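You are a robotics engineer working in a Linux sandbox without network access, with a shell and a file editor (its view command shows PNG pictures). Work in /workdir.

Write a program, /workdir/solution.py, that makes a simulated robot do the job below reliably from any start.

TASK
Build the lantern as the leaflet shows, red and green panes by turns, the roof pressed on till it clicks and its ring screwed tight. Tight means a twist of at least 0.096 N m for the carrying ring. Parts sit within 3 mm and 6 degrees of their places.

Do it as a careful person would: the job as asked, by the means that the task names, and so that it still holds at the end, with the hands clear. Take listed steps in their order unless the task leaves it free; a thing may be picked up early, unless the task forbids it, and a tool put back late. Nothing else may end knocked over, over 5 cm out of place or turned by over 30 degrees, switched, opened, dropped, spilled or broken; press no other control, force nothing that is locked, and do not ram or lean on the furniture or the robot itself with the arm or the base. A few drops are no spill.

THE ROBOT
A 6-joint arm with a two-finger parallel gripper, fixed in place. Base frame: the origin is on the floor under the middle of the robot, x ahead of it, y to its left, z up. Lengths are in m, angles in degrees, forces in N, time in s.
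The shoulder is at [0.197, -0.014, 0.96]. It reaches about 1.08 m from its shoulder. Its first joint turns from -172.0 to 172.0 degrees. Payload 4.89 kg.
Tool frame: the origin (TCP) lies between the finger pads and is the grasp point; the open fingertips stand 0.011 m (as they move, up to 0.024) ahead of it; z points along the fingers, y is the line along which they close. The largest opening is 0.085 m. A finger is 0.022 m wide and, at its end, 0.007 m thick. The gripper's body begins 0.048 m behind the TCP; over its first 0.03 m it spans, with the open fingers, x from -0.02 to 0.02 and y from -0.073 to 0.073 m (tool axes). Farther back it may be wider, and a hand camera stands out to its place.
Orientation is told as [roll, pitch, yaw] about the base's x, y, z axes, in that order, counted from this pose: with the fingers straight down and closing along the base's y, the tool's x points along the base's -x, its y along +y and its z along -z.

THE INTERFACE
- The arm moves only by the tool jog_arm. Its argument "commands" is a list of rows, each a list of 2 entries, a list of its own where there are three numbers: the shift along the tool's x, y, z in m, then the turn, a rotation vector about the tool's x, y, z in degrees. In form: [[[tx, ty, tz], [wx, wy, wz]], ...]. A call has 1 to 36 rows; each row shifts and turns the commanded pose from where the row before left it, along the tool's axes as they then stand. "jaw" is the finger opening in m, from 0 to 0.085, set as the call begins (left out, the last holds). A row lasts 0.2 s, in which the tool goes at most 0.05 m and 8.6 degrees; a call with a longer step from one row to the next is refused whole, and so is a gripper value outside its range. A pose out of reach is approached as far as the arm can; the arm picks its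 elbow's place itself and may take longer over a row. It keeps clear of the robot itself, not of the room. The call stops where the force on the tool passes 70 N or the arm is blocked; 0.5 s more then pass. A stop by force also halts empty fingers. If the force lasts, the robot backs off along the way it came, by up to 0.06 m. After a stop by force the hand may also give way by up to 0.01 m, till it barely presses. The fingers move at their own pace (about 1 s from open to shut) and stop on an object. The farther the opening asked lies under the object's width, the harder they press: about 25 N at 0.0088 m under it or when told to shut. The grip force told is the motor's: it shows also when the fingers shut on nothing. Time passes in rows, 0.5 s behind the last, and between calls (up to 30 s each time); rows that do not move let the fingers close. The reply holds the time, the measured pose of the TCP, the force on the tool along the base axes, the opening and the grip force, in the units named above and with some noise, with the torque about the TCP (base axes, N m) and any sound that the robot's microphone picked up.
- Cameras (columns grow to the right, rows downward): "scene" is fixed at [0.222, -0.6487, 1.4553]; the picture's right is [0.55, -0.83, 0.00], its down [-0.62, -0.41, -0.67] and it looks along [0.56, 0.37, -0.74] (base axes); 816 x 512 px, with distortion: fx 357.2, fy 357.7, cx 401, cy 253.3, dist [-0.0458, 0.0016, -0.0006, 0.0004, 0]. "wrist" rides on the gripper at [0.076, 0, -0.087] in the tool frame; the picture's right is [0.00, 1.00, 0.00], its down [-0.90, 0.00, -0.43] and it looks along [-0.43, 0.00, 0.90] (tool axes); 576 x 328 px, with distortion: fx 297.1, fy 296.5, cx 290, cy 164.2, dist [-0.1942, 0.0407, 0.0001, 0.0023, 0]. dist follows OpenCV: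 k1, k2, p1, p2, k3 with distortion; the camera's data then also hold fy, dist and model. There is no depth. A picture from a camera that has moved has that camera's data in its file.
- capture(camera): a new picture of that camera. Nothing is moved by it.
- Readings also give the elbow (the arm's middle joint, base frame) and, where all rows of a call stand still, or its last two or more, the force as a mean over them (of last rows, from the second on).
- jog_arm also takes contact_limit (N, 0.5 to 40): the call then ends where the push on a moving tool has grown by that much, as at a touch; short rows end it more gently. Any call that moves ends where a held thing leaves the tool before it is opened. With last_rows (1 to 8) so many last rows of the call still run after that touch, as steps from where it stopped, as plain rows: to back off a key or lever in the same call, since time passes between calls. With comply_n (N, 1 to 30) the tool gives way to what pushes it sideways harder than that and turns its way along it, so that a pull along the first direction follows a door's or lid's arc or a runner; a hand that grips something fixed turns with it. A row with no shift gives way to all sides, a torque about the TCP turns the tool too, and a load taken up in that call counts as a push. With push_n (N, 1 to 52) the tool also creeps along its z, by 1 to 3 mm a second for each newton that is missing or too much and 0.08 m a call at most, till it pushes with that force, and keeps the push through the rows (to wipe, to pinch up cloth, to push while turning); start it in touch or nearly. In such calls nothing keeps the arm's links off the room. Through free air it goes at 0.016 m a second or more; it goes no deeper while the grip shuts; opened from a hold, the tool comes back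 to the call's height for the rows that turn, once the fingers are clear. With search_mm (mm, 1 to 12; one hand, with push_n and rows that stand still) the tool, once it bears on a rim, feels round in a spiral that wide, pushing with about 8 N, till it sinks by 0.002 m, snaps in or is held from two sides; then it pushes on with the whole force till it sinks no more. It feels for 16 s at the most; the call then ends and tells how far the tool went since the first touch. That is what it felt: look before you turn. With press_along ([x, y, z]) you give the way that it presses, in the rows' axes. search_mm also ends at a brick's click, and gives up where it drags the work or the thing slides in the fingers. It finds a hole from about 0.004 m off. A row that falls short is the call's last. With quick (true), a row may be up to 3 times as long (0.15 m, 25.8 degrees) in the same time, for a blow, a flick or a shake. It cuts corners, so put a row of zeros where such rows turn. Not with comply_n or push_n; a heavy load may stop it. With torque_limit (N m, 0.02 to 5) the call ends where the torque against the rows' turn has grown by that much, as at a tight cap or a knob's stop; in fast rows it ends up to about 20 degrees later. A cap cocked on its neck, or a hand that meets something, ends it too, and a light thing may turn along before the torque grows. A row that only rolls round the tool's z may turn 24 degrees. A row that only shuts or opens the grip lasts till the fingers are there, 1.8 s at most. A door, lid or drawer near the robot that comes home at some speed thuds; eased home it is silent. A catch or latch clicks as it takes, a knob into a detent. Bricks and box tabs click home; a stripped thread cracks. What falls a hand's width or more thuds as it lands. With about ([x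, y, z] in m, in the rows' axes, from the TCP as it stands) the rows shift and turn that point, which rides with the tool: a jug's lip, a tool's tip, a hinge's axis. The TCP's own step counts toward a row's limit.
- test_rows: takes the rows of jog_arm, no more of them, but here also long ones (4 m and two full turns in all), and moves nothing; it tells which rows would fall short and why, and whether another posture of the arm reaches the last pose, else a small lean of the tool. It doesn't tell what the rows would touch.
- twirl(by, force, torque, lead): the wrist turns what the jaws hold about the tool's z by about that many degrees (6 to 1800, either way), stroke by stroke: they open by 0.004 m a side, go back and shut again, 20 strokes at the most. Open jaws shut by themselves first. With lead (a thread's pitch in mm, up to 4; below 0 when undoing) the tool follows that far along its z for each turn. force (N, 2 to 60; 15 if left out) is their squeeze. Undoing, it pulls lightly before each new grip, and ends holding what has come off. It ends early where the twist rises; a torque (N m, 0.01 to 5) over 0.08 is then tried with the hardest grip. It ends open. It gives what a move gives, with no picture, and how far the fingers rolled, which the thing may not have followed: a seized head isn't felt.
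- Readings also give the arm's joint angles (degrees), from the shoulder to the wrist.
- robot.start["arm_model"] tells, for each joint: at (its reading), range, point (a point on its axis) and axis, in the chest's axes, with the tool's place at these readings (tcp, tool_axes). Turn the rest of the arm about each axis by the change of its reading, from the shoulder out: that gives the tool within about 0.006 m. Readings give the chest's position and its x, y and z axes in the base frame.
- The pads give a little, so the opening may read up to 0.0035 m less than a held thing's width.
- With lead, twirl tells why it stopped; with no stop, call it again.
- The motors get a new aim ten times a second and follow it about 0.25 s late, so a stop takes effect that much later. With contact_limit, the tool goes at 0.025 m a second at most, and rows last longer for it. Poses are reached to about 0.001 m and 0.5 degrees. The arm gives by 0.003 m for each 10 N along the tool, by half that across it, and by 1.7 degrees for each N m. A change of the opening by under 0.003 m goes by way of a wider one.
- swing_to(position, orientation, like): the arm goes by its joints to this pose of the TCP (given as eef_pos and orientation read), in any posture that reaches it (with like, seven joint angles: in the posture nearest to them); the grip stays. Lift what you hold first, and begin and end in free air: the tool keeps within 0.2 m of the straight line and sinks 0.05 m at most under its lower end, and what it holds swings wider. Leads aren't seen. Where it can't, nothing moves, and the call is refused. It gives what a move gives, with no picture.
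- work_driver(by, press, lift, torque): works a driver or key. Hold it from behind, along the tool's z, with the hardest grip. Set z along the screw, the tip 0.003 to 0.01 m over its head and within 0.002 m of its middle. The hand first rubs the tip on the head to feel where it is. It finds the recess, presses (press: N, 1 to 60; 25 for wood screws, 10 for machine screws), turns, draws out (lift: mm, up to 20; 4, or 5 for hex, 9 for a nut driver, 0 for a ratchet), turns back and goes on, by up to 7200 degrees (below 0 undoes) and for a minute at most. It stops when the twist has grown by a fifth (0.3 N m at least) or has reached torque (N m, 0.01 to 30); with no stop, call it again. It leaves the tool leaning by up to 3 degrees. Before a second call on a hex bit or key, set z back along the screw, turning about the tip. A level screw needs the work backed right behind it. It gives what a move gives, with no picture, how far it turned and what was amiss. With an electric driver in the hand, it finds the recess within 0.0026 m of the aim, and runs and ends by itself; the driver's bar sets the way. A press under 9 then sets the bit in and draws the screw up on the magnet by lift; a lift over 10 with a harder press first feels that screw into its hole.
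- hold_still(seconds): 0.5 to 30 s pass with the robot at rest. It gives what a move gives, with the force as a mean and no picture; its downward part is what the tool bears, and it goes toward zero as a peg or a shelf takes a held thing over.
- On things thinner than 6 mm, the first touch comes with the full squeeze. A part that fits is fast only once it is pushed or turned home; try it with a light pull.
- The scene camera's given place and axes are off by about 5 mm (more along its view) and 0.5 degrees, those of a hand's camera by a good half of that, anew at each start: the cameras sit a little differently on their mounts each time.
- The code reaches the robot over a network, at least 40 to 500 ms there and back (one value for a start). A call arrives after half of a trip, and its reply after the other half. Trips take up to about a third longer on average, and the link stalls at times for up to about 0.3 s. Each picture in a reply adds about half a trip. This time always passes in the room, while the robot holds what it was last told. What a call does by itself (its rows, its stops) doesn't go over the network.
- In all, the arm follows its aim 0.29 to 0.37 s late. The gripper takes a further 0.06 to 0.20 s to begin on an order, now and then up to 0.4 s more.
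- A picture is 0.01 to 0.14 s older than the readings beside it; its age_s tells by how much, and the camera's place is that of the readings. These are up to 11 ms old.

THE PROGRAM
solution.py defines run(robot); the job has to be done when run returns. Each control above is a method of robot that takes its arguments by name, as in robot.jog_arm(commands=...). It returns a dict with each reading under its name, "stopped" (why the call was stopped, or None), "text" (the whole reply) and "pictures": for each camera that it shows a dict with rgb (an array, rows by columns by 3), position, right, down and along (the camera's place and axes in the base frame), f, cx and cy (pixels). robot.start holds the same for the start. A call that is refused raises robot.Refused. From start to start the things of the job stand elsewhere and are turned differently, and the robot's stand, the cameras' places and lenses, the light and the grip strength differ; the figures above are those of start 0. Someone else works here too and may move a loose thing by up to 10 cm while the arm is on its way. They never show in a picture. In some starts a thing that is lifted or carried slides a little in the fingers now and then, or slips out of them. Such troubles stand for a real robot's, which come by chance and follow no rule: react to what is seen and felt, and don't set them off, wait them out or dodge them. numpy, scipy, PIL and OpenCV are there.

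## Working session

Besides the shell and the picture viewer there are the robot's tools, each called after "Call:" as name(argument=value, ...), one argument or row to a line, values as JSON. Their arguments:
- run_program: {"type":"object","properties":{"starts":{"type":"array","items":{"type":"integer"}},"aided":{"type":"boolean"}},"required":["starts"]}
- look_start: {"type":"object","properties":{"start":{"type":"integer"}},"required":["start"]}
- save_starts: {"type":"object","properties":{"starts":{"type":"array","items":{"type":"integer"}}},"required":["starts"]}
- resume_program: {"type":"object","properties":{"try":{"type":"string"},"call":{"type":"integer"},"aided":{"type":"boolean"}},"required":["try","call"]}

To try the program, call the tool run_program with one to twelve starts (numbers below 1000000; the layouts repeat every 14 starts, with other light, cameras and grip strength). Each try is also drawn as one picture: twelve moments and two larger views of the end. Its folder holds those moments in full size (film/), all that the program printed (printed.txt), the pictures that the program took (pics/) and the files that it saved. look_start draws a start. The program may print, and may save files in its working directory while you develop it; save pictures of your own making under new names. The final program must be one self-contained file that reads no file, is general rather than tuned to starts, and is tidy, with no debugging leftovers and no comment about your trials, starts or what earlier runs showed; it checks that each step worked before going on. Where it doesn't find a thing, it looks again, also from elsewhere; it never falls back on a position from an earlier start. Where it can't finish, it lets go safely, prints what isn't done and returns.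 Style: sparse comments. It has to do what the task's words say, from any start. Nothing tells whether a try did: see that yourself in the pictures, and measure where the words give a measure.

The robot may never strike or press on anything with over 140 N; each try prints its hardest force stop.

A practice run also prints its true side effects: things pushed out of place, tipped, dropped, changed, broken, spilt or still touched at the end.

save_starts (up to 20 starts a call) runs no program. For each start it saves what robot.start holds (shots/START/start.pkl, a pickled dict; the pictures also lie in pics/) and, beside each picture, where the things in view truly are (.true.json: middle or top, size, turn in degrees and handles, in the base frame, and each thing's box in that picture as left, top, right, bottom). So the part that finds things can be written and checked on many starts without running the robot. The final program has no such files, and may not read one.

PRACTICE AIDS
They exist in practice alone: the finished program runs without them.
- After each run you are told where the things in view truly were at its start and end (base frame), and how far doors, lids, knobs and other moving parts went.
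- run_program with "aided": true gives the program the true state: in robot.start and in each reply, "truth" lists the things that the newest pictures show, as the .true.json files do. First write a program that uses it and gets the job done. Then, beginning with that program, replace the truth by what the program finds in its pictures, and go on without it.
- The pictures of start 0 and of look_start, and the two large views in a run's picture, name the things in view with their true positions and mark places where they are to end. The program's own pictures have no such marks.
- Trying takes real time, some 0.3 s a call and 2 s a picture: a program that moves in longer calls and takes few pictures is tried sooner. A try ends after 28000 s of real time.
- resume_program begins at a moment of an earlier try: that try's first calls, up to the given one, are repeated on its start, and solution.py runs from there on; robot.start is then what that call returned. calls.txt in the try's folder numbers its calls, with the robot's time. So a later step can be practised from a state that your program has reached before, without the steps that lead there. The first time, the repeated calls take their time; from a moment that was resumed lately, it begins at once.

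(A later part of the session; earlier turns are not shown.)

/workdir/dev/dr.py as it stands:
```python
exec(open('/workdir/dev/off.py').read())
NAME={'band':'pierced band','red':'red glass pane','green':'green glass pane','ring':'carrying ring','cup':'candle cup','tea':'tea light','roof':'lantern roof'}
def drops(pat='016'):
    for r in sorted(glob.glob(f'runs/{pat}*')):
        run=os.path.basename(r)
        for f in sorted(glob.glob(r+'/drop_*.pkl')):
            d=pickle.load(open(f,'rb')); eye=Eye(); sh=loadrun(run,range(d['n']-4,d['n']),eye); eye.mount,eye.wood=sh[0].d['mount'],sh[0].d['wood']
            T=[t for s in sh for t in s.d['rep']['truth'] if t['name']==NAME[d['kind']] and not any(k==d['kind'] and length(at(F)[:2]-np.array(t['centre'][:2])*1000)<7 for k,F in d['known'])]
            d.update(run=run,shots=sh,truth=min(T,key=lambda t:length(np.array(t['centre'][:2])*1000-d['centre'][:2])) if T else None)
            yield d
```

```bash
cd /workdir && python3 dev/t10.py red green ring | sed -E 's/ t?0\.[0-9]+\/.*=>/ =>/' | cut -c1-90 | paste - -
```

```text
18 28 green => 0.46 tilt 0 0 [-0.2 -0.1  0.5] 5s	18 33 red => 0.72 tilt 90 90 [-0.5 -0.2  1.1] 3s
18 38 ring => 0.82 tilt 0 [ 500. -614.  765.] 1s	18 58 red => 0.52 tilt 46 45 [-0.4 -0.4  0.3] 4s
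18 63 green => 0.64 tilt 0 0 [134.  -92.4  -7.2] 2s	22 28 green => 0.63 tilt 89 90 [-0.3 -0.3  0.8] 4s
22 33 red => 0.83 tilt 90 90 [-0.2  0.1  0.8] 3s	22 38 ring => 0.41 tilt 89 [ 570. -510.  751.] 3s
22 58 red => 0.53 tilt 0 0 [-0.7  0.1  0.1] 4s	22 63 green => 0.61 tilt 86 94 [-0.9  0.   0.6] 4s
27 28 green => 0.45 tilt 46 45 [ 1.1  0.5 -0. ] 5s	27 33 red => 0.70 tilt 0 0 [-1.4  0.7 -0.1] 2s
27 38 ring => 0.83 tilt 0 [ 479. -573.  765.] 1s	27 58 red => 0.43 tilt 46 45 [ 0.2  0.1 -0.1] 6s
27 63 green => 0.28 tilt 0 7 [-2.2 -1.7 -7.6] 6s	28 28 green => 0.45 tilt 0 0 [-0.1 -0.1 -0.1] 5s
28 33 red => 0.85 tilt 90 90 [-0.7 -0.   0.6] 3s	28 38 ring => 0.81 tilt 0 [ 529. -662.  765.] 1s
28 58 red => 0.58 tilt 90 45 [ -45.1 -156.3  -36.4] 3s	28 63 green => 0.65 tilt 88 0 [100.  -77.8 -35.3] 3s
```

```bash
cd /workdir && for r in runs/015* runs/013*; do echo $(basename $r) $(grep -h "mean_twist" $r/log.txt | sed 's/.*-> //' | tr '\n' ' ') "| left:" $(grep -h "lower_into  ->" $r/log.txt | sed 's/.*-> //' | awk '{printf "%.1f ", $1}'); done; grep -A0 "" runs/015_start5/joints.txt | tail -42 | awk 'NR%3==0' | sed 's/\[[^]]*\]//' | cut -c1-130
```

```text
015_start10 0.16 | left: 0.3 -0.1 -0.0 0.1 -0.1 -0.0 0.1 0.2 0.2 0.1 -0.0 0.1 2.4 -0.2 0.0
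015_start11 0.15 | left: 0.3 -0.0 -0.2 -0.2 -0.2 0.1 0.1 0.1 0.1 -0.2 0.1 0.2 0.2 0.0 0.2 -0.3
015_start12 0.17 | left: 0.3 -0.1 -0.1 -0.1 0.1 -0.0 0.0 -0.2 0.3 0.1 0.8 0.3 -0.2 0.2 1.0 0.0 0.1 -0.1
015_start13 0.17 | left: 0.2 -0.0 -0.1 -0.0 0.1 -0.0 -0.0 -0.2 0.7 0.2 -0.1 -0.3 -0.1 -0.2 0.1 0.9
015_start16 0.14 0.17 | left: 0.4 0.0 -0.7 0.1 0.3 -0.2 0.0 -0.0 -0.3 -0.0 0.2 1.5 0.0 0.3 0.2 0.0 0.3
015_start3 0.17 | left: -4.0 -0.2 0.1 0.1 0.1 -0.1 0.1 0.1 0.1 0.1 0.8 -0.3 0.1 -0.3 4.4 0.2 0.2
015_start4 0.16 | left: -0.1 0.1 -0.2 0.3 0.1 0.2 -0.1 0.1 0.4 1.2 2.0 -0.0 -0.1 -0.0 0.3 -0.1
015_start5 0.14 0.17 | left: 0.3 0.1 -0.2 -0.1 -0.2 0.0 2.7 0.1 0.3 -0.1 -0.1 0.1 0.3 0.2 -0.2 0.0 0.2 -0.2
015_start6 0.13 0.15 | left: 0.2 0.1 -2.1 1.9 1.4 -0.1 0.3 -0.3 0.0 -0.0 0.1 0.2 0.2 0.0 -0.1 -0.3
015_start7 0.16 | left: 0.5 0.1 23.2 -0.4 0.1 0.2 -0.1 -0.2 0.1 -0.0 0.2 0.2 -0.1 -0.3 1.7 0.1 0.4
015_start8 0.16 | left: 0.1 0.1 -0.0 -0.0 -0.1 -0.0 0.1 0.2 0.3 0.4 0.4 0.5 -0.0 -0.1 0.1 -0.1
015_start9 0.15 | left: -0.1 -0.5 0.1 0.0 0.1 0.1 0.0 -0.3 0.1 0.2 -0.1 0.2 -0.3 0.2 0.1 -0.1 0.0 -0.3
013_start0 0.16 | left: 0.2 -0.2 1.0 1.1 0.1 0.1 0.1 1.0 1.4 0.0 -0.1 0.4 0.0 -0.1 -0.3 0.5
860.6 #459 <812.5 -323.0 951.1 y-118.1 t0.8>  w45.8 F[-0.28, 0.02, 0.04] T[-0.02, -0.01, 0.03] 
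865.7 #462 <813.1 -322.7 950.4 y61.7 t0.4>  w45.8 F[-0.9, -0.2, -0.5] T[0.01, 0.01, 0.0] 
875.9 #465 <811.3 -322.3 950.6 y-117.9 t0.7>  w9.5 F[1.9, -0.6, -0.7] T[0.01, 0.01, 0.02] 
881.7 #468 <813.0 -322.2 950.6 y61.8 t0.6>  w45.4 F[0.0, 0.5, 0.0] T[-0.02, 0.01, -0.01] 
892.5 #471 <812.4 -323.3 950.7 y-118.1 t0.6>  w45.8 F[-0.13, 0.54, -0.08] T[0.02, -0.02, -0.04] 
903.8 #474 <812.3 -322.8 951.1 y-118.2 t0.5>  w8.6 F[0.4, 0.5, -0.3] T[0.03, 0.03, 0.02] 
909.5 #477 <811.8 -322.7 949.6 y61.7 t0.6>  w46.3 F[0.3, -0.5, -0.1] T[-0.03, -0.03, -0.02] 
919.8 #480 <813.0 -321.5 950.5 y-109.6 t0.5>  w9.2 F[-1.1, 0.3, 0.3] T[-0.03, -0.02, -0.03] stopped in row 30: the torque grew by 
924.1 #483 <813.0 -321.3 950.5 y-111.7 t0.5>  w6.1 F[-1.43, 0.74, 11.79] T[0.04, 0.07, 0.13] 
927.4 #486 <813.0 -321.3 950.5 y-111.8 t0.5>  w6.1 F[-1.12, 1.05, 12.06] T[0.05, 0.08, 0.16] 
931.0 #489 <813.1 -321.3 950.5 y-114.8 t0.4>  w6.1 F[-0.3, 1.1, 9.9] T[0.08, 0.1, 0.16] 
934.3 #492 <813.1 -321.3 950.5 y-114.9 t0.4>  w6.1 F[-0.95, 0.69, 10.04] T[0.09, 0.08, 0.15] 
937.7 #495 <813.1 -321.3 950.5 y-114.9 t0.4>  w6.1 F[-1.28, 0.6, 10.38] T[0.01, 0.1, 0.17] 
942.6 #498 <813.5 -321.5 1064.1 y-115.2 t0.4>  w45.7 F[-0.2, 0.0, -0.7] T[0.0, -0.03, 0.01] 
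```

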